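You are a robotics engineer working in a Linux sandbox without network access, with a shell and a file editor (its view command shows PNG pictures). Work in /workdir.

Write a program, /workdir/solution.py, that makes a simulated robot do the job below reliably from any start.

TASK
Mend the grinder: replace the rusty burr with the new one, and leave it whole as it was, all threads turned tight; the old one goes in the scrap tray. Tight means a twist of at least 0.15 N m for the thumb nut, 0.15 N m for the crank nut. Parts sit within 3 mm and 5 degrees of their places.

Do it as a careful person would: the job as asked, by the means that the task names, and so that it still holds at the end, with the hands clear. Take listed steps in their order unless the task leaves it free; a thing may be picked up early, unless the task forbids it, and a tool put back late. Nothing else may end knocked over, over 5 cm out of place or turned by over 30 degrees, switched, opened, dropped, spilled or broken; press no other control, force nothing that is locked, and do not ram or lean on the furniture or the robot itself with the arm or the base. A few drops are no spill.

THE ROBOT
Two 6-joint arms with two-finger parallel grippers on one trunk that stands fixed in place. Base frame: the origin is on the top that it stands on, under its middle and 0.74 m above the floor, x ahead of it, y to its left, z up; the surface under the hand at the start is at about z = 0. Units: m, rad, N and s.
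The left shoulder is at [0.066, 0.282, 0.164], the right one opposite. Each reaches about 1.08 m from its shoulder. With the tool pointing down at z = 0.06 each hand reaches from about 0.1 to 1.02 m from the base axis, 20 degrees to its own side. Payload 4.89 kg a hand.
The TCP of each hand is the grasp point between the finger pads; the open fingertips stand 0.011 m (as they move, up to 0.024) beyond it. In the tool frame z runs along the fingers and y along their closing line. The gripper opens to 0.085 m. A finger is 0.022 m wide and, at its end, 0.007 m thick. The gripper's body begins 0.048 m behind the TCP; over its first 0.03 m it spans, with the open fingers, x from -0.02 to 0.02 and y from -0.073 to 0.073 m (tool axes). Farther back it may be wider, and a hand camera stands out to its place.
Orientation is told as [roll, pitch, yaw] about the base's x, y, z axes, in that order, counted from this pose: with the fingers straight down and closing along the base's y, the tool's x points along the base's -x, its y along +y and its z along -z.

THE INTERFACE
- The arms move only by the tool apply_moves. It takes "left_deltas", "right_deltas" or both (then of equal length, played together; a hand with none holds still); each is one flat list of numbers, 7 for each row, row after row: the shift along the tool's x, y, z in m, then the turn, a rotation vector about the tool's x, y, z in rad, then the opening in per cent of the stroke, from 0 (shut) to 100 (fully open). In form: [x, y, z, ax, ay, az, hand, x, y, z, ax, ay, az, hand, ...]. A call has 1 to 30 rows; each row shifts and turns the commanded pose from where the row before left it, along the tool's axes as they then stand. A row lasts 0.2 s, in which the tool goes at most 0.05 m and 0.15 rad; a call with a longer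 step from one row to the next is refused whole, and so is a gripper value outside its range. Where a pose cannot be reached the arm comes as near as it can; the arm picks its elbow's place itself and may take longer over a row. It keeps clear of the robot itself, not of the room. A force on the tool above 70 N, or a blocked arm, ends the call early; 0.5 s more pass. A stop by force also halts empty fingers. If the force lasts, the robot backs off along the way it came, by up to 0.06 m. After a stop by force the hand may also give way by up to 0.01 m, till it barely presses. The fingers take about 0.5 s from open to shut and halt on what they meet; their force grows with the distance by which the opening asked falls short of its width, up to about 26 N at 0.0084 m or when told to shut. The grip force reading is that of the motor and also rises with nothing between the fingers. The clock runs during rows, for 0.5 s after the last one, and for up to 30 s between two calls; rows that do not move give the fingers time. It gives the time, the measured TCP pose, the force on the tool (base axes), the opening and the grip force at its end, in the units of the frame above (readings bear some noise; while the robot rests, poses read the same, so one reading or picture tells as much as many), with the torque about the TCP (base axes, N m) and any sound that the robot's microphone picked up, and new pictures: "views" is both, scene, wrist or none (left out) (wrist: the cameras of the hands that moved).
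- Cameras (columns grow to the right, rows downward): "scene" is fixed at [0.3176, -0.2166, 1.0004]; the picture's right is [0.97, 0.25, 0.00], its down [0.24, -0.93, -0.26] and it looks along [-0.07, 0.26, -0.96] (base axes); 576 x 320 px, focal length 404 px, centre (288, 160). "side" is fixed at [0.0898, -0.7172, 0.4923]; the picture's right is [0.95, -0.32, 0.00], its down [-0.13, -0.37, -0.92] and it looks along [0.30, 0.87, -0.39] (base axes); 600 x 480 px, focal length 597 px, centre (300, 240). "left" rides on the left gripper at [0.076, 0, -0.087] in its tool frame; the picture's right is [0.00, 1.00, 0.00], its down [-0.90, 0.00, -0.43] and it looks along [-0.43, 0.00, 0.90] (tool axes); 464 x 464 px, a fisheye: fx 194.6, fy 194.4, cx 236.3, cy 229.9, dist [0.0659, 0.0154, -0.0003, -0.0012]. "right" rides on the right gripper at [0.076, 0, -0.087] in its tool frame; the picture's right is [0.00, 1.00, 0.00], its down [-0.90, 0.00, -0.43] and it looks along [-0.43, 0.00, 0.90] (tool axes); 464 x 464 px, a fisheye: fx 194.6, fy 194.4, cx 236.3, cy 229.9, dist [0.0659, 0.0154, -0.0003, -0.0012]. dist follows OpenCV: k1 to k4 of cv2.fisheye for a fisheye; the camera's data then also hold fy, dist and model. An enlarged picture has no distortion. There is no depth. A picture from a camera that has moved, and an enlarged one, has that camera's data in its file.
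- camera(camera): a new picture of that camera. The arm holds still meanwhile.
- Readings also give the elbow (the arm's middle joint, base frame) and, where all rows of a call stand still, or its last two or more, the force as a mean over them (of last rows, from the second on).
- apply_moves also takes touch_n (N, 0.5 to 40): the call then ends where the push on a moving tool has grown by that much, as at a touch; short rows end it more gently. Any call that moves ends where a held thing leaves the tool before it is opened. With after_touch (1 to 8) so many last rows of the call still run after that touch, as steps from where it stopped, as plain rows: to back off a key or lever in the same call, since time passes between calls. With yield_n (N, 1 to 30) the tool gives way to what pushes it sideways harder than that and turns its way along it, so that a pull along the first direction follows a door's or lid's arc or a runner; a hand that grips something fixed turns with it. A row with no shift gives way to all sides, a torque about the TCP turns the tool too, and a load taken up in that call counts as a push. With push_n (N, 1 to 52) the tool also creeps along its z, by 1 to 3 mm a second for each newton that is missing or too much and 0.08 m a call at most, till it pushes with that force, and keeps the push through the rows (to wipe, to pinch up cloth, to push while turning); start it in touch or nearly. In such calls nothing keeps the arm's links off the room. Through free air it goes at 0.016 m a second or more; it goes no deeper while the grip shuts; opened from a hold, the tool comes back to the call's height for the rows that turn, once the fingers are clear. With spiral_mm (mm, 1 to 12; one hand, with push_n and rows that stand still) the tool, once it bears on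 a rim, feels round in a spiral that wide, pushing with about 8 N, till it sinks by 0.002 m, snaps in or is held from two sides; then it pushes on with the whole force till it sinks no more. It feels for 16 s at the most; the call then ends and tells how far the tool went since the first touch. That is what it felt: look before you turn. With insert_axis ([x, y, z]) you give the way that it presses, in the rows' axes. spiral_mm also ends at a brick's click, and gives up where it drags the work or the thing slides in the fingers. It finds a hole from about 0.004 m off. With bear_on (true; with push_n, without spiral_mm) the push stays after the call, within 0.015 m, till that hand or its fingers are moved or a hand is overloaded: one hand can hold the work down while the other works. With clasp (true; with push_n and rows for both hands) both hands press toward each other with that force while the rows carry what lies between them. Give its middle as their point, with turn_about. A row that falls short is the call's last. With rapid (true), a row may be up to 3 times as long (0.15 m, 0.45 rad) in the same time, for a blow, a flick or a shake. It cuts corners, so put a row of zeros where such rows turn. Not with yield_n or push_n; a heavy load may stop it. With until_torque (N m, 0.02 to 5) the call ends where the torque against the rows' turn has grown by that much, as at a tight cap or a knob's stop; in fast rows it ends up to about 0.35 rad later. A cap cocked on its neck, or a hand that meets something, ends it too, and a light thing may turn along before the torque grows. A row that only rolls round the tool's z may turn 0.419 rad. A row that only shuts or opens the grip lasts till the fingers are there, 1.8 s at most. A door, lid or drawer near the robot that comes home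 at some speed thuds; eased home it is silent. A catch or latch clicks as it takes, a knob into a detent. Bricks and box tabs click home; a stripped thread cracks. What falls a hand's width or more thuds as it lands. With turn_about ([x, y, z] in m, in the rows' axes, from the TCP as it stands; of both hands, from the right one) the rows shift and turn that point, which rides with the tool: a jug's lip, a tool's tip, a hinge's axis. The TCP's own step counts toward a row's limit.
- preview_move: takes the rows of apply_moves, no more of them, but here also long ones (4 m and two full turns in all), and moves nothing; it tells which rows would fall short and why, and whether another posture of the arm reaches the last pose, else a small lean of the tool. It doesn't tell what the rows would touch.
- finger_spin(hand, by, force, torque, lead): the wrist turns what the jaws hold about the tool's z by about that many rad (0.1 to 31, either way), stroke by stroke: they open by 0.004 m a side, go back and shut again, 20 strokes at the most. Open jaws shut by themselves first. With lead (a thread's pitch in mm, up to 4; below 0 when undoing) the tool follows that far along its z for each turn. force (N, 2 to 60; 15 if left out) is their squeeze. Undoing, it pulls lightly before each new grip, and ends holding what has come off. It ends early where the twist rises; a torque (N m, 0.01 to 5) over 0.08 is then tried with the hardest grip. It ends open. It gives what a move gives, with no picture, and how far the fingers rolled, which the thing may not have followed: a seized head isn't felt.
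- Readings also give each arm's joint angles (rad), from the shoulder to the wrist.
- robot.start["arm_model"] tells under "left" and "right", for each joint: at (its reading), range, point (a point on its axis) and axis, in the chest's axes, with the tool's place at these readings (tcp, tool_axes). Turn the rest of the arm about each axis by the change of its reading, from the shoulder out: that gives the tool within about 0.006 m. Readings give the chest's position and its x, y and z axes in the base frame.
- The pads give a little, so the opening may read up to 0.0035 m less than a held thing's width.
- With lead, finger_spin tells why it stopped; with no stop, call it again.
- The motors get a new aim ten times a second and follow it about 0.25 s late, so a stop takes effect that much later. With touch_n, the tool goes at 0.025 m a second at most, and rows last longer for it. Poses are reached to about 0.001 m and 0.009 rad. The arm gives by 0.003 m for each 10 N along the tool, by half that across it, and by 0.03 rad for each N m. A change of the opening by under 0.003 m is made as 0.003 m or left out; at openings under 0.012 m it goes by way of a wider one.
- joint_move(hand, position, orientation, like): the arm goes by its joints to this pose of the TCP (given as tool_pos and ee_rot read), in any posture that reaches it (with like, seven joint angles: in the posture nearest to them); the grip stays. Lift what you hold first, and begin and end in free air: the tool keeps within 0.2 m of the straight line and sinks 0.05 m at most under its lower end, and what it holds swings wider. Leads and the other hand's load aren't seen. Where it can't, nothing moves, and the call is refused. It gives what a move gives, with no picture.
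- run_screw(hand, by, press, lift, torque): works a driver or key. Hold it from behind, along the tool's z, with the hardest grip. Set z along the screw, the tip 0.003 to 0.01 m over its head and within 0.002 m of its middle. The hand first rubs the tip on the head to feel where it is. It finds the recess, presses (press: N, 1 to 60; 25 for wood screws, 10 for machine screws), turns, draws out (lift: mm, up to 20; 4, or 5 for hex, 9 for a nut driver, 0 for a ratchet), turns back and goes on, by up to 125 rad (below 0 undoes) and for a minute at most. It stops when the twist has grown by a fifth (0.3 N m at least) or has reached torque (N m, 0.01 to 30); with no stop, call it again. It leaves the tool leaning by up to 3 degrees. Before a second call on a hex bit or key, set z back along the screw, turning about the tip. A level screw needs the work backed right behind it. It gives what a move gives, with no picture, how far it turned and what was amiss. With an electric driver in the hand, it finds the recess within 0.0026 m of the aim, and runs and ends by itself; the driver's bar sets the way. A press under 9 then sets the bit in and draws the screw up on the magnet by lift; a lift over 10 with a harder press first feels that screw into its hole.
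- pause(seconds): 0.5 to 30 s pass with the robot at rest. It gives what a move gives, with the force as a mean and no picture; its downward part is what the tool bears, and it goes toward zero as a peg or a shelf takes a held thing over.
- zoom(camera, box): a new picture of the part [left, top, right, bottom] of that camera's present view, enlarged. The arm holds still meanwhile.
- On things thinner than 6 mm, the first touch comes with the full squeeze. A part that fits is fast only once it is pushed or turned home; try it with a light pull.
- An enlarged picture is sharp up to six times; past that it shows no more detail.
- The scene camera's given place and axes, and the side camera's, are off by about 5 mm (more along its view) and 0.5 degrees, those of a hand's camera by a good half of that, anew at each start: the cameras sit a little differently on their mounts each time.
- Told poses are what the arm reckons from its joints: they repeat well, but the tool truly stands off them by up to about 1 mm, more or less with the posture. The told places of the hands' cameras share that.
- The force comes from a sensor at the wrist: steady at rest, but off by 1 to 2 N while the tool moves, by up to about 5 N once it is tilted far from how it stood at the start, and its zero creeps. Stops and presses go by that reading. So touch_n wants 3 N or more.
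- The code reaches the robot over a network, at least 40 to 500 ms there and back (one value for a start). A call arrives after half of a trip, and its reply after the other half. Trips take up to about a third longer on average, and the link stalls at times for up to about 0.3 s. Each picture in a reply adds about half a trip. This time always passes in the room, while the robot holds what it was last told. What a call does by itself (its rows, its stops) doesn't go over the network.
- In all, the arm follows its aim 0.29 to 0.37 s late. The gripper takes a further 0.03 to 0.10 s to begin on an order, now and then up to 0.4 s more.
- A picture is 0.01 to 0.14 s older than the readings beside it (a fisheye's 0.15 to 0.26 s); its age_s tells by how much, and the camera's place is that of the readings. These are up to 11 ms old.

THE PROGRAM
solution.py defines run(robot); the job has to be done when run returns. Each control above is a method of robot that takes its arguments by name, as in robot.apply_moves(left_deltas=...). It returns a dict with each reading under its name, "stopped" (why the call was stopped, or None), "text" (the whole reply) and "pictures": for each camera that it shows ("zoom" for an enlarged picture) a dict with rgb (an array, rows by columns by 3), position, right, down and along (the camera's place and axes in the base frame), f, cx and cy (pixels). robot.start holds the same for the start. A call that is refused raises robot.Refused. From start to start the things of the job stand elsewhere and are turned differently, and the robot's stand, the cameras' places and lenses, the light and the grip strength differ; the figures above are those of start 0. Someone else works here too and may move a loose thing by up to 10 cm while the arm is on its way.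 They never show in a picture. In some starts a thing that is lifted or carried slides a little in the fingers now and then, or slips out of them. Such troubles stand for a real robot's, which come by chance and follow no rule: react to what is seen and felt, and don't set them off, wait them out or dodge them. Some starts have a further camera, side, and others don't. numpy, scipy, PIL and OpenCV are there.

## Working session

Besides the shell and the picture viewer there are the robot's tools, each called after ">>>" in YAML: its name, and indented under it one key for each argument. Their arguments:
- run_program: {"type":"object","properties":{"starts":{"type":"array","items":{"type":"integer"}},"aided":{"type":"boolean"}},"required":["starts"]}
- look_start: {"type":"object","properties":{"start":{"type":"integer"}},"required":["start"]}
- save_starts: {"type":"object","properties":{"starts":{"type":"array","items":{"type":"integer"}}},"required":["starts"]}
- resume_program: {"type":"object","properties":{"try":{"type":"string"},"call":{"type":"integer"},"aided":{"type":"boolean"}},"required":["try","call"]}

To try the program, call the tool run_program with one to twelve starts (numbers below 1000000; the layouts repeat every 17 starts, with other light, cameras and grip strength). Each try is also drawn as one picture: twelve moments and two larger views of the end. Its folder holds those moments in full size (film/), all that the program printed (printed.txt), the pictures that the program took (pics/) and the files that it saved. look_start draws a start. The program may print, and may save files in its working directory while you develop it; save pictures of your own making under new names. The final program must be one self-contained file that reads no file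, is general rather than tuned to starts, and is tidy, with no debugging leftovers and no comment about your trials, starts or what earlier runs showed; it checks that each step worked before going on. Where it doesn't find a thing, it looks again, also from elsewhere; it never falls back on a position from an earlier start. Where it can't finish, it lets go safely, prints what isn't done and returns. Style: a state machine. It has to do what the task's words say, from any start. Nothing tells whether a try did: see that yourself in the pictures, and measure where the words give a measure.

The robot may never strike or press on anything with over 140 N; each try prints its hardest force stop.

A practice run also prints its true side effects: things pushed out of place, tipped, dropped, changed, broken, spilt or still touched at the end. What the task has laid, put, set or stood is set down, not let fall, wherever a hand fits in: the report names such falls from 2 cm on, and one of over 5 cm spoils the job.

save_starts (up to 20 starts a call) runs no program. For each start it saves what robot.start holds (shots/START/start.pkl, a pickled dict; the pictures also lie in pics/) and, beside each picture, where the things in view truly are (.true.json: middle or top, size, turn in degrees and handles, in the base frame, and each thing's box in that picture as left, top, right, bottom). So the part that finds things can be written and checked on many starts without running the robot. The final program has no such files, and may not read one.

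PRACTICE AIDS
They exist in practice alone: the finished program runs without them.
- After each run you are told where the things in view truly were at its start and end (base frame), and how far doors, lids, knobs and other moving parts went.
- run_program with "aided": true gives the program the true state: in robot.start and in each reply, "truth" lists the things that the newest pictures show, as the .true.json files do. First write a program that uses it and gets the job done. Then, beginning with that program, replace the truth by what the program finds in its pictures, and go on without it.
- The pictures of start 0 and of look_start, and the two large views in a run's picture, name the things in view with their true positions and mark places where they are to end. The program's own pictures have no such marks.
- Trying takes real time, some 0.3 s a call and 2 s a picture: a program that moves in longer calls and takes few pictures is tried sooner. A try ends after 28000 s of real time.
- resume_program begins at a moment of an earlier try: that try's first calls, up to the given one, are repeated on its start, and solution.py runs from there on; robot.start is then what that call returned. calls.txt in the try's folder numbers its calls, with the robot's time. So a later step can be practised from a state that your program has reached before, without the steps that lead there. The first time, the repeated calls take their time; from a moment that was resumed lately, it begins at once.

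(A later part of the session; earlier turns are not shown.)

```bash
cd /workdir && cat src/65_hands.py
```

```text
# ---------------------------------------------------------------- handling

SPOTS = [vec(x, y, 0) for x in np.arange(0.1, 0.61, 0.025) for y in np.arange(-0.4, 0.41, 0.025)]
KNOB_LEAN, KNOB_YAWS = -1.13, -0.96 + 0.17 * vec(0, -1, 1, -2, 2, -3, 3, -4, 4, -5, -6, -7)
CRANK_NUT_STROKE, THUMB_NUT_STROKE = 5.6, 1.24
NUDGE = 0.05
TIGHT, STOP_TWIST = 0.15, 0.34


class Hands:
    """Plans and makes the moves that handle the parts."""

    def __init__(self, scene, arms, eyes):
        self.scene, self.poses, self.eyes = scene, scene.poses, eyes
        self.arms = self.left, self.right = arms
        self.sectors = {}

    # planning

    def hand_at(self, part, pose, grasp, span):
        """The tool's pose for a grasp, raised if the fingertips would meet what the part lies on."""
        tool = pose @ grasp
        if part in self.scene.mounted:
            return tool
        lowest = min(lowest_fingertip(tool, span) - 0.001, lowest_fingertip(tool, span + FINGER_PLAY) - 0.002)
        return tool.shifted(UP * max(0.0, part.foot(pose) - lowest))

    def sector(self, arm, nut_):
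        """The widest range of yaws in which the hand has room on a mounted nut: (middle, span).

        At a thumb nut the fingers have to close roughly along the hopper's rim.
        """
        seat = self.scene.seat(nut_)
        if nut_ is CRANK_NUT:
            return arm.neutral_yaw(seat.p), CRANK_NUT_STROKE * (arm is self.left)
        key = arm, nut_, *np.round(seat.p, 2)
        if key not in self.sectors:
            below = set(self.poses) - {SPINDLE, LEAFLET}
            runs = [[0.0]]
            for side in (math.pi, 0):
                yaws = around(seat.yaw + side, THUMB_NUT_STROKE / 2, 17)
                groups = itertools.groupby(yaws, lambda yaw: arm.room([on_nut(nut_, seat, yaw)], 0.035, below) > 0.005)
                runs += [list(run) for free, run in groups if free]
            run = max(runs, key=len)
            self.sectors[key] = (run[0] + run[-1]) / 2, run[-1] - run[0]
        return self.sectors[key]

    def pick_room(self, arm, part, pose, grasp, span):
        tool = self.hand_at(part, pose, grasp, span)
        if math.dist(tool.p, (pose @ grasp).p) > 0.005:
            return -1.0
        return arm.room([tool, tool.backed(0.04), tool.shifted(UP * 0.03)], span + FINGER_PLAY, [part])

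    def work_room(self, arm, part, grasp, pose):
        """The clearance for a hand that puts a part on or takes it off at that pose; for a nut, by the stroke."""
        if part in NUTS:
            return 0.021 * self.sector(arm, part)[1]
        way = self.scene.entry(part) + 0.02 if self.scene.hangs(part, pose) else 0.04
        tools = [(pose @ grasp).shifted(UP * z) for z in np.linspace(0, way, 3)]
        return arm.room(tools, part.width + 0.012, [part, TRAY, *self.scene.mounted])

    def destinations(self, part):
        if part is OLD_BURR:
            floor = at_height(self.poses[TRAY].p, TRAY_FLOOR)
            return [part.lying(rotation(UP * yaw), floor) for yaw in turns(TURN, 16)]
        seat = self.scene.seat(part)
        if part is CRANK:
            return [nearest_twin(seat, Pose.upright(seat.p, KNOB_YAWS[0]), TURN / 4)]
        return [seat.spun(yaw) for yaw in turns(TURN, 4 if part is NEW_BURR else 1)]

    def plan(self, part, pose, destinations, ample=0.025):
        """The arm and grasp with room to take the part at that pose and to bring it to one of the destinations."""
        def room(option):
            arm, grasp = option
            if self.scene.hangs(part, pose):
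                taking = self.work_room(arm, part, grasp, pose)
            else:
                taking = self.pick_room(arm, part, pose, grasp, part.width)
            if taking < 0 or not destinations:
                return taking
            return min(taking, max(self.work_room(arm, part, grasp, place) for place in destinations))

        options = [(arm, grasp) for arm in (self.arms[::-1] if part is OLD_BURR else self.arms)
                   for grasp in sorted(usual_grasps(part), key=lambda grasp: arm.effort(pose @ grasp))]
        return choose(options, room, f'way to grip the {part.name}', ample)

    def free_place(self, arm, part, grasp, span, axes):
        """A pose on the table with those axes, at any yaw, where the hand can leave the part and take it again."""
        start = self.poses[part].apply(part.middle)
        outward = 1 if arm is self.left else -1
        attitudes = [part.lying(rotation(UP * 0.52 * step) @ axes, np.zeros(3))
                     for step in (0, 1, -1, 2, -2, 3, -3, 4, -4, 6)]
        onward = onward_grasps(part, axes)
        if axes[2, 2] < 0.9 and not onward:
            raise NoRoom(f'the {part.name} cannot be stood up from lying so')
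        berths = {NEW_BURR: 0.07, **dict.fromkeys(self.scene.fallen, BERTH)}

        def remoteness(spot):
            return flat_distance(spot, start) - 0.2 * np.clip(outward * (spot - start)[1], -0.1, 0.1)

        def for_part(pose):
            spheres = placed(part.spheres, pose)
            return min(self.scene.room(spheres, [part]) - 0.015, gap(spheres, FIXTURES) - 0.07,
                       *(gap(spheres, self.scene.spheres(other)) - berths[other] for other in set(berths) - {part}))

        def for_hand(pose):
            tool = (pose @ grasp).shifted(UP * 0.004)
            way = [tool, tool.backed(0.05)] + [tool.shifted(UP * z) for z in (0.08, 0.16, 0.24)]
            return arm.room(way, span + 0.03, [part]) - 0.01

        def for_righting(pose):
            rolled = [pose.shifted(0.012 * side * np.cross(UP, pose.axis)) for side in (1, -1)]
            return max(min(self.pick_room(taker, part, place, way, part.handle[-1]) for place in rolled)
                       for way in onward for taker in self.arms)

        def for_fitting(pose):
            try:
                self.plan(part, pose, self.destinations(part), 0.006)
            except NoRoom:
                return -1.0
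            return 1.0

        places = (attitude.shifted(spot) for spot in sorted(SPOTS, key=remoteness) for attitude in attitudes)
        return choose(places, for_part, f'free place for the {part.name}', 0.018,
                      further=(for_hand, for_righting if onward else for_fitting))

    # picking up and setting down

    def approach(self, arm, part, grasp, span, look=True):
        """Hover by the part, measure it again, and bring the open fingers round it."""
        arm.open(span + FINGER_PLAY)
        tool = self.hand_at(part, self.poses[part], grasp, span)
        try:
            arm.travel(choose((tool.backed(back) for back in (0.04, 0.055, 0.07, 0.09, 0.12)), arm.room_to_pass,
                              f'way to the {part.name}', ample=ROUTE_MARGIN, least=0.0))
        except NoRoom:
            arm.refused += [tool] * (part not in self.scene.mounted)
            raise
        if look:
            self.eyes.sight(arm, part)
            tool = self.hand_at(part, self.poses[part], grasp, span)
        arm.reach(tool.backed(0.024 if part in BURRS else 0.016))
        if not arm.feel(tool, step=0.004, force=6):
            arm.reach(tool)
        elif math.dist(arm.pose.p, tool.p) < 0.003:
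            arm.move(arm.aim.backed(0.002))
        else:
            raise Trouble(f'the fingers met something at the {part.name}')

    def lift(self, arm, part):
        """Lift the gripped part, warily while it is on the spindle or on its stud."""
        way = 0.0
        if part in self.scene.mounted:
            way = max(0.0, self.scene.seat(part).p[2] + self.scene.entry(part) - self.poses[part].p[2]) + 0.004
        arm.take(part)
        start = arm.aim
        if way and arm.feel(start.shifted(UP * way), step=0.004, force=9):
            arm.check_load()
            raise Trouble(f'the {part.name} does not come free')
        arm.move(start.shifted(UP * (way + 0.016)), 0.012)

    def pick(self, arm, part, grasp, span, look=True):
        self.approach(arm, part, grasp, span, look)
        arm.grip(part, span)
        self.lift(arm, part)

    def lower(self, arm, pose, step):
        """Lower the load toward a pose till it bears; returns how far above that pose it has stopped."""
        arm.feel(arm.carrying_to(pose.shifted(-UP * 0.002)), step, force=5)
        arm.check_load()
        return self.poses[arm.load].p[2] - pose.p[2]

    def let_go(self, arm, part):
        """Open, draw back, and see how the part stands; one that lies on its side may roll, and is looked for later."""
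        arm.open(arm.span + 0.014)
        arm.move(arm.aim.backed(0.045), 0.015)
        if self.poses[part].tilt < 0.7:
            self.eyes.sight(arm, part, LOOSE)

    def set_down(self, arm, pose):
        part = arm.load
        above = arm.carrying_to(pose.shifted(UP * (0.03 if self.scene.over(TRAY, pose.p) else 0.018)))
        try:
            arm.travel(above)
        except NoRoom:
            arm.refused.append(arm.carrying_to(pose))
            raise
        self.eyes.measure_load(arm)
        arm.reach(arm.carrying_to(pose.shifted(UP * 0.007)))
        if self.lower(arm, pose, 0.001) > 0.0045:
            self.eyes.measure_load(arm)
            if self.poses[part].p[2] - pose.p[2] > 0.006:
                self.poses[Thing('obstacle', None, part.spheres)] = pose
                raise Trouble(f'the {part.name} met something before it stood')
        self.poses[part] = pose
        self.let_go(arm, part)
        seen = self.poses[part]
        if pose.tilt < 0.02 and seen.tilt < 0.1 and part is not CRANK:
            self.poses[part] = Pose.upright(at_height(seen.p, pose.p[2]), seen.yaw)

    def lay_down(self, arm):
        """As a last resort: straight down till the load bears, and let go."""
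        try:
            arm.feel(Pose(at_height(arm.aim.p, 0.02), arm.aim.R), step=0.005, force=6)
            arm.open(arm.span + 0.014)
            arm.move(arm.aim.backed(0.06))
        except Trouble as trouble:
            print(f'Letting go: {trouble}')

    def park(self, arm):
        """Set the load down on a free patch of the table, lying as it is held."""
        axes = nearest_rest(arm.load, self.poses[arm.load])
        self.set_down(arm, self.free_place(arm, arm.load, arm.hold.inverse(), arm.span, axes))

    def stand_up(self, part):
        """Bring a part that lies badly to a free patch: upright if one grasp can do that, else on its side."""
        pose = self.poses[part]
        for span, grasps in all_grasps(part, pose):
            options = ((arm, grasp, axes) for grasp, axes in grasps for arm in self.arms
                       if self.pick_room(arm, part, pose, grasp, span) > 0.003)
            for arm, grasp, axes in itertools.islice(options, 6):
                try:
                    place = self.free_place(arm, part, grasp, span, axes)
                except NoRoom:
                    continue
                self.pick(arm, part, grasp, span)
                return self.set_down(arm, place)
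        raise NoRoom(f'there is no way to take up the {part.name}')

    def pushes(self, part):
        """Runs of tool poses in which shut fingers push a part toward more room, the most useful first."""
        spheres, pose = self.scene.spheres(part), self.poses[part]

        def room_after(shift, keep_off=0.0):
            moved = spheres + np.append(shift, 0)
            return min(self.scene.room(moved, [part]), gap(moved, FIXTURES) - keep_off, gap_to_chairs(moved) - keep_off)

        target = pose.apply(part.core if part is CRANK else part.middle) - UP * 0.004
        ways = [heading(turn) for turn in self.poses[BOX].yaw + turns(TURN, 24)]
        least = min(room_after(np.zeros(3)), 0.004) - 0.002
        for way in sorted(ways, key=lambda way: -room_after(way * NUDGE, 0.1)):
            if any(room_after(way * NUDGE * share) < least for share in (0.3, 0.6, 1)):
                continue
            for aside, pitch, yaw in itertools.product((0, 0.006, -0.006), (0, 0.45, -0.45, 0.9), turns(TURN, 8)):
                tool = tool_pose(target + aside * np.cross(UP, way), bearing(way) + yaw, pitch).backed(fingertip(0))
                tool = tool.shifted(UP * max(0.0, part.foot(pose) + 0.003 - lowest_fingertip(tool, 0)))
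                while gap(placed(finger_spheres(0), tool), spheres) < 0.006:
                    tool = tool.shifted(-0.002 * way)
                yield [tool.backed(0.07), tool.backed(0.035), tool, tool.shifted(way * (NUDGE + 0.006))]

    def nudge(self, part):
        """Push a part that cannot be gripped a little way over the table."""
        def room(option):
            arm, run = option
            return min(arm.room(run[:-1], 0.0), arm.room(glide(*run[-2:], 0.02), 0.0, [part]))

        arm, (above, _, behind, end) = choose(((arm, run) for run in self.pushes(part) for arm in self.arms), room,
                                              f'way to push the {part.name}', ample=0.008)
        arm.open(0.0)
        arm.travel(above)
        if arm.feel(behind, step=0.005, force=6):
            raise Trouble(f'the fingers met something at the {part.name}')
        arm.feel(end, step=0.004, force=10)
        arm.move(arm.aim.shifted(0.006 * unit(behind.p - end.p)))
        arm.feel(arm.aim.backed(0.07), step=0.005, force=10)

    def insert(self, arm, seat, entry):
        """Lower the load onto its seat from that height above it, feeling for the way if it catches."""
        part = arm.load
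        arm.travel(arm.carrying_to(seat.shifted(UP * (entry + 0.022))))
        self.eyes.measure_load(arm)
        arm.reach(arm.carrying_to(seat.shifted(UP * (entry + 0.005))))
        twist = 0.015 if part is HOPPER else 0.05
        targets = [seat, seat]
        for size in (1, 2):
            targets += [seat.spun(side * size * twist) for side in (1, -1) if part not in NUTS]
            targets += [seat.shifted(0.001 * size * heading(turn)) for turn in turns(TURN, 6)]
        unloaded, nudge = arm.force(), np.zeros(3)
        for attempt, target in enumerate(targets):
            if attempt:
                arm.rise(0.003)
                if attempt % 4 == 1:
                    self.eyes.measure_load(arm)
                arm.reach(arm.carrying_to(target.shifted(nudge + UP * (self.poses[part].p[2] - seat.p[2]))))
                push = at_height(arm.force() - unloaded, 0)
                if np.linalg.norm(push) > 2.5:
                    nudge = nudge + 0.0015 * unit(push)
                    arm.move(arm.aim.shifted(0.0015 * unit(push)))
            if self.lower(arm, target.shifted(nudge), 0.002) < 0.0018:
                self.scene.mounted.add(part)
                return
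        raise Trouble(f'the {part.name} does not go onto its seat')

    def come_away(self, arm):
        """Get clear of things after a trouble. A load that is still in the fingers, and free, stays there."""
        part = arm.load
        if part and arm.holds():
            if self.scene.hangs(part, self.poses[part]):
                self.scene.mounted.add(part)
            try:
                return self.lift(arm, part)
            except Trouble:
                self.scene.mounted.add(part)
        arm.open(max(arm.width, arm.reading('opening') + 0.012))
        if arm.room([arm.aim], working=False) < ROUTE_MARGIN:
            arm.feel(arm.aim.backed(0.06), step=0.005, force=12)

    # the crank as a handle on the spindle

    def swing_crank(self, yaw):
        """Turn the crank to point that way, by its nut and only the way that tightens it."""
        angle = (self.poses[CRANK].yaw - yaw) % TURN
        count = math.ceil(angle / CRANK_NUT_STROKE)
        self.approach_nut(self.left, CRANK_NUT, angle / count / 2)
        for stroke in range(count):
            if stroke:
                self.left.roll(angle / count)
            self.left.grip(CRANK_NUT)
            self.left.roll(-angle / count, rate=0.25)
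            self.left.open(CRANK_NUT.width + 0.01)
        self.left.rise(0.045)
        self.eyes.locate_crank(self.left)

    def knob_pose(self, yaw):
        return tool_pose(at_height(self.poses[SPINDLE].p + heading(yaw) * 0.088, 0.216), yaw + math.pi, KNOB_LEAN)

    def knob_room(self, yaw):
        """The clearance for the right hand at the knob, while the left one is at the crank nut."""
        pose = self.knob_pose(yaw)
        self.left.station = on_nut(CRANK_NUT, self.scene.seat(CRANK_NUT), self.sector(self.left, CRANK_NUT)[0])
        room = self.right.room([pose, pose.backed(0.06)], 0.045, [CRANK])
        self.left.station = HOMES['left']
        return room

    def knob_yaw(self):
        return choose(KNOB_YAWS, self.knob_room, 'way to hold the knob', ample=0.02)

    def knob_in_reach(self):
        yaw = self.poses[CRANK].yaw
        return abs(wrap(yaw - self.knob_yaw())) < 0.25 and self.knob_room(yaw) > 0.002

    def hold_knob(self):
        """The right fingers go round the knob, so that the spindle cannot turn."""
        pose = self.knob_pose(self.poses[CRANK].yaw)
        self.right.open(0.05)
        self.right.travel(pose.backed(0.06))
        self.right.move(pose.backed(0.03))
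        if self.right.feel(pose, step=0.005, force=8):
            raise Trouble('the right fingers met something at the knob')
        self.right.open(0.027)
        self.right.station = pose

    def free_knob(self):
        self.right.open(0.05)
        self.right.move(self.right.aim.backed(0.06), 0.015)
        self.right.station = HOMES['right']

    # threads

    def approach_nut(self, arm, nut_, turn):
        """Bring the open fingers round a mounted nut, turned that far from the middle of their stroke."""
        cocked = self.poses[nut_].tilt > 0.1
        pose = self.poses[nut_] = Pose.upright(self.poses[nut_].apply(nut_.middle) - nut_.middle)
        first = turn if nut_ is CRANK_NUT else 0.0
        grasp = pose.inverse() @ on_nut(nut_, pose, self.sector(arm, nut_)[0] + first)
        self.approach(arm, nut_, grasp, nut_.width, look=not cocked)
        if first != turn:
            arm.roll(turn, width=nut_.width + 0.008)

    def nut_height(self, nut_):
        return self.scene.seat(nut_).p[2] + PITCH * np.clip(THREAD_TURNS - self.scene.turns[nut_], 0, THREAD_TURNS)

    def stroke(self, arm, nut_, angle, **stops):
        """Grip the nut and turn it anticlockwise, following its thread; returns how far, and whether it resisted."""
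        start, before = arm.aim, self.nut_height(nut_)
        self.scene.turns[nut_] -= angle / TURN
        rise = self.nut_height(nut_) - before
        if stops:
            arm.grip(nut_)
            arm.rest()
        arm.span = nut_.width
        resisted = arm.roll(angle, rise, width=None if stops else 0.0, **stops) is not None
        done = wrap(tool_yaw(arm.aim) - tool_yaw(start) - angle / 2) + angle / 2
        self.scene.turns[nut_] += (angle - done) / TURN
        self.poses[nut_] = Pose.upright(at_height(self.poses[nut_].p, self.nut_height(nut_)))
        arm.check_grip(nut_)
        return done, resisted

    def turn_back(self, arm, nut_, angle):
        arm.roll_open(-angle, self.nut_height(nut_) + GRIP_HEIGHTS[nut_], nut_.width + 0.008)

    def comes_free(self, arm):
        """Pull lightly on the gripped nut; if the thread still holds it, go back."""
        start, before = arm.aim, arm.force()[2]
        for rise, limit in ((0.003, 3.0), (0.007, 2.0)):
            arm.move(start.shifted(UP * rise), 0.001)
            if before - arm.force()[2] > limit:
                arm.move(start, 0.002)
                return False
        return True

    def unscrew(self, arm, nut_):
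        """Turn a nut off stroke by stroke, and lift it away."""
        _, span = self.sector(arm, nut_)
        self.approach_nut(arm, nut_, -span / 2)
        due = -0.3
        while self.scene.turns[nut_] > -7:
            done, _ = self.stroke(arm, nut_, span)
            if self.scene.turns[nut_] <= due:
                if self.comes_free(arm):
                    self.scene.turns[nut_] = 0.0
                    self.poses[nut_] = Pose.upright(arm.pose.p - UP * GRIP_HEIGHTS[nut_])
                    self.lift(arm, nut_)
                    return arm.roll(-span / 2) if nut_ in THUMB_NUTS else None
                due = self.scene.turns[nut_] - 0.7
            self.turn_back(arm, nut_, done)
        raise Trouble(f'the {nut_.name} does not come off')

    def start_nut(self, arm, seat):
        """Put the held nut onto the start of its thread, and take a fresh grip for the first stroke."""
        nut_ = arm.load
        middle, span = self.sector(arm, nut_)
        yaw = middle + span / 2 * (nut_ is CRANK_NUT)
        held = Pose.upright(seat.p + UP * PITCH * THREAD_TURNS, self.poses[nut_].yaw)
        self.insert(arm, held.spun(yaw - tool_yaw(arm.aim)), 0.006)
        arm.load, self.scene.turns[nut_] = None, 0.0
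        if nut_ in THUMB_NUTS:
            self.turn_back(arm, nut_, -span / 2)

    def wring(self, arm, nut_, angle):
        """A slow tightening stroke, in which the fingers may slip; returns the greatest twist that the nut bore."""
        unloaded, count, twists = arm.twist(), math.ceil(angle / 0.09), []
        for _ in range(count):
            self.stroke(arm, nut_, -angle / count)
            twists.append(arm.reading('torque')[2] - unloaded)
        self.turn_back(arm, nut_, -angle)
        return max(twists)

    def screw_tight(self, arm, nut_):
        """Run a nut down, and wring it till it is tight in several grips running; it may settle between them."""
        _, span = self.sector(arm, nut_)
        while (to_go := (THREAD_TURNS - 0.2 - self.scene.turns[nut_]) * TURN) > 0.1:
            done, resisted = self.stroke(arm, nut_, -min(span, to_go), until_torque=STOP_TWIST)
            self.turn_back(arm, nut_, done)
            if resisted:
                break
        twists = [0.0]
        while self.scene.turns[nut_] < THREAD_TURNS + 3:
            twists.append(self.wring(arm, nut_, min(span, 0.7)))
            if min(twists[-3:]) >= 1.3 * TIGHT or min(twists[-10:]) >= TIGHT:
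                self.scene.turns[nut_] = THREAD_TURNS
                return
        raise Trouble(f'the {nut_.name} does not grow tight')
```

```bash
cd /workdir && cat src/70_job.py
```

```text
# ---------------------------------------------------------------- the job

class State(Enum):
    SURVEY = auto()
    CALIBRATE = auto()
    FIND_NEW_BURR = auto()
    PLAN = auto()
    UNDO_CRANK_NUT = auto()
    UNDO_THUMB_NUT = auto()
    LIFT_OFF = auto()
    SCRAP_OLD_BURR = auto()
    PUT_ON = auto()
    FIT_THUMB_NUT = auto()
    START_CRANK_NUT = auto()
    FIT_CRANK_NUT = auto()
    FINAL_CHECK = auto()
    RECOVER = auto()
    SEARCH = auto()
    STAND_UP = auto()
    MAKE_ROOM = auto()
    GIVE_UP = auto()
    DONE = auto()


TAKING_OFF = {CRANK_NUT: State.UNDO_CRANK_NUT, CRANK: State.LIFT_OFF, THUMB_NUTS[0]: State.UNDO_THUMB_NUT,
              THUMB_NUTS[1]: State.UNDO_THUMB_NUT, HOPPER: State.LIFT_OFF, NEW_BURR: State.LIFT_OFF}
PUTTING_ON = {NEW_BURR: State.PUT_ON, HOPPER: State.PUT_ON, THUMB_NUTS[0]: State.FIT_THUMB_NUT,
              THUMB_NUTS[1]: State.FIT_THUMB_NUT, CRANK: State.PUT_ON, CRANK_NUT: State.FIT_CRANK_NUT}
HELD_DOWN_BY = {CRANK: {CRANK_NUT}, HOPPER: {CRANK, *NUTS}, **dict.fromkeys(BURRS, {HOPPER, CRANK, *NUTS})}
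MOST_TROUBLES, MOST_TROUBLES_A_PART, MOST_REGRASPS = 36, 10, 20


class Job:
    """The state machine. Each state's method does its step, checks it and returns the next state."""

    def __init__(self, robot):
        self.link, self.scene = Link(robot), Scene()
        self.poses, self.mounted, self.fallen = self.scene.poses, self.scene.mounted, self.scene.fallen
        self.arms = self.left, self.right = [Arm(self.link, self.scene, side) for side in ('left', 'right')]
        self.left.other, self.right.other = self.right, self.left
        self.eyes = Eyes(self.scene, self.arms)
        self.hands = Hands(self.scene, self.arms, self.eyes)
        self.state, self.part = State.SURVEY, None
        self.crank_turn = None      # how the crank pointed at first, from the box's bar
        self.lost = {}              # parts to look for, with their last known poses
        self.askew = set()          # mounted parts that have to come off again
        self.out_of_reach = set()   # parts that cannot be got at while the hopper is on
        self.tight = set()
        self.troubles = []
        self.regrasps = 0

    def run(self):
        while self.state is not State.DONE:
            self.step()

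    def step(self):
        try:
            self.state = getattr(self, self.state.name.lower())()
        except Trouble as trouble:
            print(f'{self.state.name}: {trouble}')
            self.troubles.append(self.part)
            spent = len(self.troubles) >= MOST_TROUBLES or self.troubles.count(self.part) >= MOST_TROUBLES_A_PART
            self.state = State.GIVE_UP if spent else State.RECOVER

    # getting to know the table

    def survey(self):
        self.eyes.survey()
        self.eyes.locate_crank(self.left)
        return State.CALIBRATE

    def calibrate(self):
        for arm in (self.right, self.left):
            self.eyes.calibrate(arm)
        self.eyes.locate_crank(self.left)
        return State.FIND_NEW_BURR

    def find_new_burr(self):
        self.eyes.locate(BOARD)
        if not self.eyes.hunt(NEW_BURR, self.poses[BOARD]):
            raise Trouble('the new burr is nowhere to be seen')
        self.take_stock(NEW_BURR)
        self.crank_turn = self.poses[CRANK].yaw - self.poses[BOX].yaw
        return State.PLAN

    def plan(self):
        """Choose the next step, and the part that it is for, from how things stand."""
        if HOPPER not in self.mounted:
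            self.out_of_reach.clear()
        must_go = self.askew | ({OLD_BURR} & self.mounted) | ({HOPPER} if self.out_of_reach else set())
        must_go = must_go.union(*(HELD_DOWN_BY.get(part, ()) for part in must_go)) & self.mounted
        steps = [(State.SEARCH, part) for part in reversed(self.lost) if part not in self.out_of_reach]
        steps += [(State.STAND_UP, part) for part in self.fallen - self.out_of_reach]
        steps += [(state, part) for part, state in TAKING_OFF.items() if part in must_go]
        steps += [(State.SCRAP_OLD_BURR, OLD_BURR)] * (not self.scrapped())
        steps += [(state, part) for part, state in PUTTING_ON.items() if not self.fitted(part)]
        state, self.part = steps[0] if steps else (State.FINAL_CHECK, None)
        return state

    def scrapped(self):
        pose = self.poses.get(OLD_BURR)
        return (pose is not None and OLD_BURR.foot(pose) < TRAY_FLOOR + 0.008
                and self.scene.over(TRAY, pose.apply(OLD_BURR.middle), -0.012))

    def fitted(self, part):
        return part in self.mounted and part not in self.askew and (part in self.tight or part not in NUTS)

    # taking apart

    def undo_crank_nut(self):
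        self.eyes.locate_crank(self.left)
        self.tight.discard(CRANK_NUT)
        self.secure_crank()
        self.hands.unscrew(self.left, CRANK_NUT)
        self.eyes.point_crank(self.poses[CRANK].yaw)
        self.hands.free_knob()
        return self.put_aside(self.left)

    def undo_thumb_nut(self):
        arm, _ = self.hands.plan(self.part, self.poses[self.part], [])
        self.eyes.locate(BOX, arm)
        self.tight.discard(self.part)
        self.hands.unscrew(arm, self.part)
        return self.put_aside(arm)

    def lift_off(self):
        return self.put_aside(self.take_from_spindle([]))

    def scrap_old_burr(self):
        self.eyes.locate(TRAY)
        places = self.hands.destinations(OLD_BURR)
        arm = self.take_from_spindle(places) if OLD_BURR in self.mounted else self.fetch(*self.prepare())
        places.sort(key=lambda place: arm.effort(arm.carrying_to(place)))
        room = partial(self.hands.work_room, arm, OLD_BURR, arm.hold.inverse())
        self.hands.set_down(arm, choose(places, room, 'way to the tray'))
        return State.PLAN

    def take_from_spindle(self, destinations):
        part = self.part
        arm, _ = self.hands.plan(part, self.poses[part], destinations)
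        if part in BURRS:
            self.eyes.locate_spindle(arm)
            seat = self.scene.seat(part)
            self.poses[part] = Pose(at_height(seat.p, self.poses[part].p[2]), seat.R)
        else:
            self.eyes.locate(BOX, arm)
        arm, grasp = self.hands.plan(part, self.poses[part], destinations)
        self.hands.pick(arm, part, grasp, part.width, look=part not in BURRS)
        return arm

    def put_aside(self, arm):
        self.askew.discard(self.part)
        self.hands.park(arm)
        return State.PLAN

    def secure_crank(self):
        """Have the right hand hold the knob, after swinging the crank round to it if need be."""
        for _ in range(10):
            if self.hands.knob_in_reach():
                return self.hands.hold_knob()
            self.hands.swing_crank(self.hands.knob_yaw())
        raise Trouble('the crank points where its knob cannot be held')

    # putting together

    def prepare(self):
        """The arm and grasp for a loose part; one that cannot be gripped where it lies is moved first."""
        part = self.part
        if part in BURRS and not self.eyes.confirm(part, self.poses[part]):
            raise Trouble(f'the {part.name} is not where it was')
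        try:
            return self.hands.plan(part, self.poses[part], self.hands.destinations(part))
        except NoRoom:
            self.fallen.add(part)
            raise

    def fetch(self, arm, grasp):
        self.hands.pick(arm, self.part, grasp, self.part.width)
        return arm

    def put_on(self):
        """The new burr, the hopper or the crank goes down over the spindle."""
        part = self.part
        self.eyes.locate_spindle(self.left)
        arm, grasp = self.prepare()
        if arm is self.right:
            self.eyes.locate_spindle(arm)
        seat = max(self.hands.destinations(part), key=lambda seat: self.hands.work_room(arm, part, grasp, seat))
        self.hands.insert(self.fetch(arm, grasp), seat, self.scene.entry(part))
        if part is CRANK:
            turn = wrap(self.hands.knob_yaw() - seat.yaw)
            if abs(turn) > 0.15:
                arm.follow([arm.carrying_to(self.poses[CRANK].spun(turn * share)) for share in np.linspace(0.1, 1, 10)])
            self.eyes.point_crank(self.poses[CRANK].yaw)
        return self.check_seat(arm)

    def fit_thumb_nut(self):
        self.eyes.locate(BOX)
        arm = self.bring_nut()
        self.hands.screw_tight(arm, self.part)
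        return self.check_seat(arm)

    def start_crank_nut(self):
        self.eyes.locate_crank(self.left)
        if self.hands.knob_in_reach():
            self.hands.let_go(self.bring_nut(), CRANK_NUT)
        else:
            self.askew.add(CRANK)
        return State.PLAN

    def fit_crank_nut(self):
        if CRANK_NUT not in self.mounted:
            return State.START_CRANK_NUT
        self.eyes.locate_crank(self.left)
        self.secure_crank()
        self.hands.screw_tight(self.bring_nut(), CRANK_NUT)
        state = self.check_seat(self.left)
        self.hands.free_knob()
        return state

    def bring_nut(self):
        """End with the fingers round the nut on its screw, ready for a stroke; returns the arm."""
        nut_ = self.part
        if nut_ in self.mounted:
            arm, _ = self.hands.plan(nut_, self.poses[nut_], [])
            self.hands.approach_nut(arm, nut_, self.hands.sector(arm, nut_)[1] / 2)
        else:
            arm, grasp = self.prepare()
            seat = self.eyes.locate_screw(arm, nut_)
            self.hands.start_nut(self.fetch(arm, grasp), seat)
        return arm

    def check_seat(self, arm):
        part = self.part
        if part in NUTS:
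            self.tight.add(part)
        self.hands.let_go(arm, part)
        if not self.scene.seated(part):
            raise Trouble(f'the {part.name} does not seem to be home')
        return State.PLAN

    def final_check(self):
        """Turn the crank back to where it pointed, see that all is in place, and take the hands away."""
        self.eyes.locate_crank(self.left)
        for _ in range(3):
            if abs(wrap(self.poses[BOX].yaw + self.crank_turn - self.poses[CRANK].yaw)) > 0.06:
                self.hands.swing_crank(self.poses[BOX].yaw + self.crank_turn)
        self.eyes.locate(TRAY)
        self.part = OLD_BURR
        if not (self.eyes.confirm(OLD_BURR, self.poses[OLD_BURR]) and self.scrapped()):
            raise Trouble('the rusty burr is not seen in the tray')
        for arm in self.arms:
            arm.travel(arm.station)
        print('The grinder is mended.')
        return State.DONE

    # when something has gone wrong

    def come_away(self):
        for arm in self.arms:
            self.hands.come_away(arm)
            arm.station = HOMES[arm.side]

    def recover(self):
        """Get clear, set down what is still held, and else look for the part that was being worked on."""
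        self.come_away()
        if self.crank_turn is None:
            return State.SURVEY
        holder = next((arm for arm in self.arms if arm.load), None)
        if holder:
            self.hands.park(holder)
        elif self.part in self.poses:
            self.lost[self.part] = self.poses[self.part]
            if self.part not in self.mounted:
                del self.poses[self.part]
        self.eyes.locate(BOX)
        if holder:
            self.take_stock(self.part)
        return State.PLAN

    def search(self):
        part = self.part
        last, seat = self.poses.get(part, self.lost[part]), self.scene.seat(part)
        guesses = [last] if part.foot(last) < 0.03 or part in self.mounted else []
        if flat_distance(last.p, seat.p) < 0.14 and part not in self.mounted and self.seat_in_view(part):
            guesses.append(nearest_twin(seat, last, part.period))
        if any(self.eyes.confirm(part, guess, guess is last) for guess in guesses) or self.eyes.hunt(part, last):
            del self.lost[part]
            self.take_stock(part)
        elif HOPPER in self.mounted and part in NUTS:
            self.mounted.discard(part)
            self.poses.pop(part, None)
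            self.out_of_reach.add(part)
        else:
            raise Trouble(f'the {part.name} is nowhere to be seen')
        return State.PLAN

    def seat_in_view(self, part):
        return part not in BURRS or not self.mounted & {HOPPER, *BURRS}

    def take_stock(self, part):
        """Note what has to be done about a part, from the pose that it was last seen in."""
        pose = self.poses[part]
        middle = pose.apply(part.middle)
        self.askew.discard(part)
        if self.scene.hangs(part, pose):
            self.mounted.add(part)
            self.fallen.discard(part)
            if part in NUTS and part not in self.tight:
                to_go = (pose.p[2] - self.scene.seat(part).p[2]) / PITCH
                self.scene.turns[part] = np.clip(THREAD_TURNS - to_go, 0, THREAD_TURNS)
            if not self.scene.seated(part) or self.troubles.count(part) >= 3:
                self.askew.add(part)
        else:
            self.mounted.discard(part)
            self.tight.discard(part)
            ground = BOARD_TOP if self.scene.over(BOARD, middle, 0.01) else 0.0
            lies_badly = pose.tilt > 0.55 or part.foot(pose) > ground + 0.004 or self.scene.over(TRAY, middle)
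            if lies_badly and not (part is OLD_BURR and self.scrapped()):
                self.fallen.add(part)

    def stand_up(self):
        self.regrasps += 1
        if self.regrasps > MOST_REGRASPS:
            return State.GIVE_UP
        return State.PLAN if self.shift(self.hands.stand_up) else State.MAKE_ROOM

    def make_room(self):
        """For a part that cannot be gripped: take the hopper off, or move a neighbour away, or push it clear."""
        stuck = self.part
        if HOPPER in self.mounted and self.scene.over(BOX, self.poses[stuck].apply(stuck.middle), 0.01):
            self.out_of_reach.add(stuck)
            self.lost[stuck] = self.poses[stuck]
            return State.PLAN
        for self.part in self.scene.neighbours(stuck):
            if self.shift(self.hands.stand_up):
                self.lost[stuck] = self.poses[stuck]
                return State.PLAN
        self.part = stuck
        if stuck.foot(self.poses[stuck]) > 0.03 or not self.shift(self.hands.nudge):
            raise Trouble(f'there is no way to take up the {stuck.name}')
        return State.PLAN

    def shift(self, move):
        """Move the part in that way, after which it has to be looked at again; false if there is no room for that."""
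        try:
            move(self.part)
        except NoRoom:
            if any(arm.load for arm in self.arms):
                raise
            return False
        self.fallen.discard(self.part)
        self.lost[self.part] = self.poses.pop(self.part)
        return True

    def give_up(self):
        """Set down what is held, take the hands away and say what is left to do."""
        try:
            self.come_away()
            for arm in self.arms:
                if arm.load:
                    self.hands.park(arm)
            for arm in self.arms:
                arm.travel(arm.station)
        except Trouble as trouble:
            print(f'GIVE_UP: {trouble}')
            for arm in self.arms:
                if arm.load:
                    self.hands.lay_down(arm)
        left = ['the rusty burr is not in the scrap tray'] * (not self.scrapped())
        left += [f'the {part.name} is not fitted' for part in PUTTING_ON if not self.fitted(part)]
        print('Not done: ' + '; '.join(left or ['the final check']))
        return State.DONE


def run(robot):
    Job(robot).run()
```

```bash
cd /workdir && cat dev/x_play.py dev/debug.py; ls runs | tail -20
```

```text
def state(job, tag):
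    T = {}
    for cam in ('left', 'right'):
        for t in job.link.call('camera', camera=cam).get('truth') or []: T[t['name']] = t
        if all(n in T for n in ('grinder crank', 'grinder spindle', 'crank nut')): break
    y = lambda n: T[n]['yaw'] if n in T else float('nan')
    w = lambda a: (a + 180) % 360 - 180
    job.left.rest(); job.right.rest()
    _print(tag, 'crank %.0f c-s %.0f n-s %.0f tilt %s T %.3f F %s' % (y('grinder crank'), w(y('grinder crank') - y('grinder spindle')), w(y('crank nut') - y('grinder spindle')), T.get('grinder crank', {}).get('tilt'), job.left.reading('torque')[2], job.right.reading('wrist_force')))
def knob(job, deg):
    c = Pose.upright(job.poses[SPINDLE].p); job.right.move(c.spun(math.radians(deg)) @ c.inverse() @ job.right.aim, 0.001)
def hook(job):
    if job.state is not State.UNDO_CRANK_NUT: return
    h, L = job.hands, job.left
    job.eyes.locate_crank(L); state(job, 'start'); job.secure_crank(); state(job, 'secured')
    h.approach_nut(L, CRANK_NUT, -2.8)
    for k in range(2):
        d, _ = h.stroke(L, CRANK_NUT, 5.6)
        if k == 0: h.turn_back(L, CRANK_NUT, d)
    L.open(0.035); state(job, 'loose')
    h.screw_tight(L, CRANK_NUT); state(job, 'tight')
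    for k in range(3): knob(job, -4); state(job, 'free push')
    L.grip(CRANK_NUT); state(job, 'gripped')
    for k in range(9): knob(job, -1.2); state(job, 'held push')
    L.open(0.035); state(job, 'opened'); knob(job, 2)
    L.rise(0.045); h.free_knob(); state(job, 'freed')
    job.eyes.locate_crank(L); h.swing_crank(job.poses[CRANK].yaw - 1.2); state(job, 'swung')
    job.state = State.GIVE_UP
HOOKS.append(hook)


# ================================================================ development wrapper (not in the final file)
import pickle, os, traceback, time, io, glob, json
np.set_printoptions(precision=4, suppress=True, linewidth=170)
_S = dict(calls=0, job=None, steps=0, view=None, cpu=0.0)
HOOKS = []
def log(*a):
    s = ' '.join(str(np.round(x, 4)) if isinstance(x, (float, np.floating, np.ndarray)) else str(x) for x in a)
    with open('log.txt', 'a') as f: f.write('[%d %.0fs] %s\n' % (_S['calls'], _S['job'].link.readings['clock'] if _S['job'] else 0, s))
_call = Link.call
def _logged_call(self, control, **kw):
    cpu = time.process_time() - _S['cpu']
    if cpu > 8: log('   cpu %.0f' % cpu)
    r = _call(self, control, **kw); _S['calls'] += 1; _S['cpu'] = time.process_time()
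    skip = ('clock', 'left_', 'right_', 'chest', 'left joints', 'right joints')
    extra = [l for l in r['text'].split('\n') if l and not l.startswith(skip)]
    if control in ('apply_moves', 'pause', 'joint_move') and (r['stopped'] and 'until_torque' not in kw or any('sound' in l or 'heard' in l or 'short' in l for l in extra)): log('   STOP/SOUND', (r['stopped'] or '')[:70], [l[:150] for l in extra if not l.startswith('stopped')])
    with open('trace.txt', 'a') as f:
        f.write('%d %s %s t=%.1f ' % (_S['calls'], control, {k: (len(v)//7 if k.endswith('deltas') else v) for k, v in kw.items()}, r.get('clock', 0)) + ' | '.join('%s %s %s F%s T%s w%s q%s' % (h[0], r[h+'_tool_pos'], r[h+'_ee_rot'], r[h+'_wrist_force'], r[h+'_torque'], r[h+'_opening'], r[h+'_joint angles'][-1]) for h in ('left', 'right') if h+'_tool_pos' in r) + ' ' + str(extra)[:200] + '\n')
    if r.get('pictures'):
        _S['lastpic'] = list(r['pictures'].values())[0]; _S['lasttruth'] = r.get('truth')
    return r
Link.call = _logged_call
_picture = Arm.picture
def _saved_picture(self, point=None, size=0.0):
    v = _picture(self, point, size); v.number = _S['calls']; v.truth = _S['lasttruth']; _S['view'] = v
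    os.makedirs('v', exist_ok=True)
    pickle.dump(dict(pic=_S['lastpic'], corr=(self.correction.p, self.correction.R), tool=(self.pose.p, self.pose.R), side=self.side, truth=v.truth, tone=self.table_tone, opening=self.reading('opening')), open('v/%04d.pkl' % v.number, 'wb'))
    return v
Arm.picture = _saved_picture
_NAMES = {'box': 'grinder box', 'crank': 'grinder crank', 'hopper': 'grinder hopper', 'spindle': 'grinder spindle', 'new burr': 'burr', 'leaflet': 'grinder leaflet', 'board': 'spares board', 'first thumb nut': 'thumb nut', 'second thumb nut': 'thumb nut'}
_THINGS = {t.name: t for t in list(globals().values()) + list(THUMB_NUTS) if isinstance(t, Thing)}
def note(name, p, m, thing=None, tag=''):
    v = _S['view']; n = name.replace('held ', ''); thing = thing or _THINGS.get(n)
    shape = SCREW_TIP if thing is None else _S['job'].eyes.outline(BOX) if thing is BOX else thing.shape
    im = np.clip(v.rgb * 1.4, 0, 255).astype(np.uint8).copy()
    for u, w in v.project(v.outline(shape, p).placed(p).points):
        if abs(u) < 3000 and abs(w) < 3000: cv2.circle(im, (int(u * 16), int(w * 16)), 16, (0, 255, 0), -1, cv2.LINE_AA, 4)
    cv2.imwrite('v/%04d_%s.jpg' % (v.number, name.replace(' ', '_')), im[..., ::-1])
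    pickle.dump((p.p, p.R), open('v/%04d_%s.pose' % (v.number, name.replace(' ', '_')), 'wb'))
    n = _NAMES.get(n, n); mid = p.apply(thing.middle) if isinstance(thing, Part) else p.p
    T = sorted([t for t in (v.truth or []) if t['name'] == n and 'centre' in t], key=lambda t: flat_distance(t['centre'], p.p))
    old = _S['job'].poses.get(thing)
    log(tag + name, 'm=%.2f' % m, np.round(mid * 1000, 1), 'yaw %.1f tilt %.1f' % (math.degrees(p.yaw), math.degrees(p.tilt)),
        ('d=%s' % np.round((p.p - old.p) * 1000, 1)) if old is not None else '', ('| T %s %s %s' % (T[0]['centre'], T[0]['yaw'], T[0]['tilt'])) if T else '')
_accept = Eyes.accept
def _logged_accept(name, pose, match, least):
    note(name, pose, match, tag='' if match >= least else 'REJECT '); return _accept(name, pose, match, least)
Eyes.accept = staticmethod(_logged_accept)
_resolve = resolve
def resolve(part, views, guess, possible):
    pose, m = _resolve(part, views, guess, possible); note(part.name, pose, m, part, 'resolve '); return pose, m
_solve_mounting = solve_mounting
def solve_mounting(s, g):
    r = _solve_mounting(s, g); log('mounting', len(s), r[0].p * 1000, rotvec_of(r[0].R), r[1] * 1000, r[2]); return r
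_scan = Eyes.scan
def _logged_scan(self, things):
    r = _scan(self, things); log('scan', *['%s %s %.0f;' % (t.name, np.round(p.p[:2], 3), math.degrees(p.yaw)) for t, p in r.items()]); return r
Eyes.scan = _logged_scan
_suspects = Eyes.suspects
def _logged_suspects(self, part, c, radius):
    r = _suspects(self, part, c, radius); log('suspects', c[:2], ['%s %.2f' % (np.round(p.apply(part.middle), 3), m) for p, m in sorted(r, key=lambda x: -x[1])[:3]]); return r
Eyes.suspects = _logged_suspects
_wring = Hands.wring
def _logged_wring(self, arm, nut_, angle):
    r = _wring(self, arm, nut_, angle); msg = '  wring %.2f turns %.2f peak %.2f' % (angle, self.scene.turns[nut_], r)
    if 'truth' in arm.link.robot.start:
        tr = arm.link.call('camera', camera=arm.side).get('truth') or []
        for n in (_NAMES.get(nut_.name, nut_.name), 'grinder spindle' if nut_ is CRANK_NUT else 'grinder box'):
            T = sorted([t for t in tr if t['name'] == n and 'centre' in t], key=lambda t: flat_distance(t['centre'], arm.pose.p))
            if T: msg += ' | %s z %s yaw %s' % (n[-7:], T[0]['centre'][2], T[0]['yaw'])
    log(msg); return r
Hands.wring = _logged_wring
_stroke = Hands.stroke
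def _logged_stroke(self, arm, nut_, angle, **stops):
    r = _stroke(self, arm, nut_, angle, **stops)
    if r[1]: log('  stroke RESIST turns %.2f' % self.scene.turns[nut_])
    return r
Hands.stroke = _logged_stroke
_lower = Hands.lower
def _logged_lower(self, arm, pose, step):
    r = _lower(self, arm, pose, step); log('  lower -> %.1f mm' % (r * 1000)); return r
Hands.lower = _logged_lower
_free = Hands.comes_free
def _logged_free(self, arm):
    r = _free(self, arm); log('  comes_free', r); return r
Hands.comes_free = _logged_free
_step = Job.step
def _logged_step(self):
    if self.state is not State.PLAN:
        log('=====', _S['steps'], self.state.name, self.part.name if self.part else ''); _S['steps'] += 1
    os.makedirs('v', exist_ok=True); pickle.dump(dict(poses={t.name: (p.p, p.R) for t, p in self.poses.items()}, mounted=[t.name for t in self.mounted]), open('v/s%03d.scene' % (_S['steps'] - 1), 'wb'))
    for hook in HOOKS: hook(self)
    n = len(self.troubles); _step(self)
    if _S['steps'] >= STOP_AT: self.state = State.DONE
Job.step = _logged_step
_print = print
def print(*a):
    log('PRINT', *a); _print(str(a[0])[:110])
def run(robot):
    job = _S['job'] = Job(robot)
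    try:
        job.run(); _print('END calls', _S['calls'], 'troubles', len(job.troubles))
    except Exception as e:
        log(traceback.format_exc()); _print('FAIL', job.state, repr(e)[:200], 'calls', _S['calls'])
029_start37
029_start38
029_start39
029_start42
029_start44
029_start46
030_start102
030_start103
030_start105
030_start106
030_start107
030_start110
030_start111
030_start112
030_start114
030_start116
030_start117
030_start118
031_start10
031_start13
```

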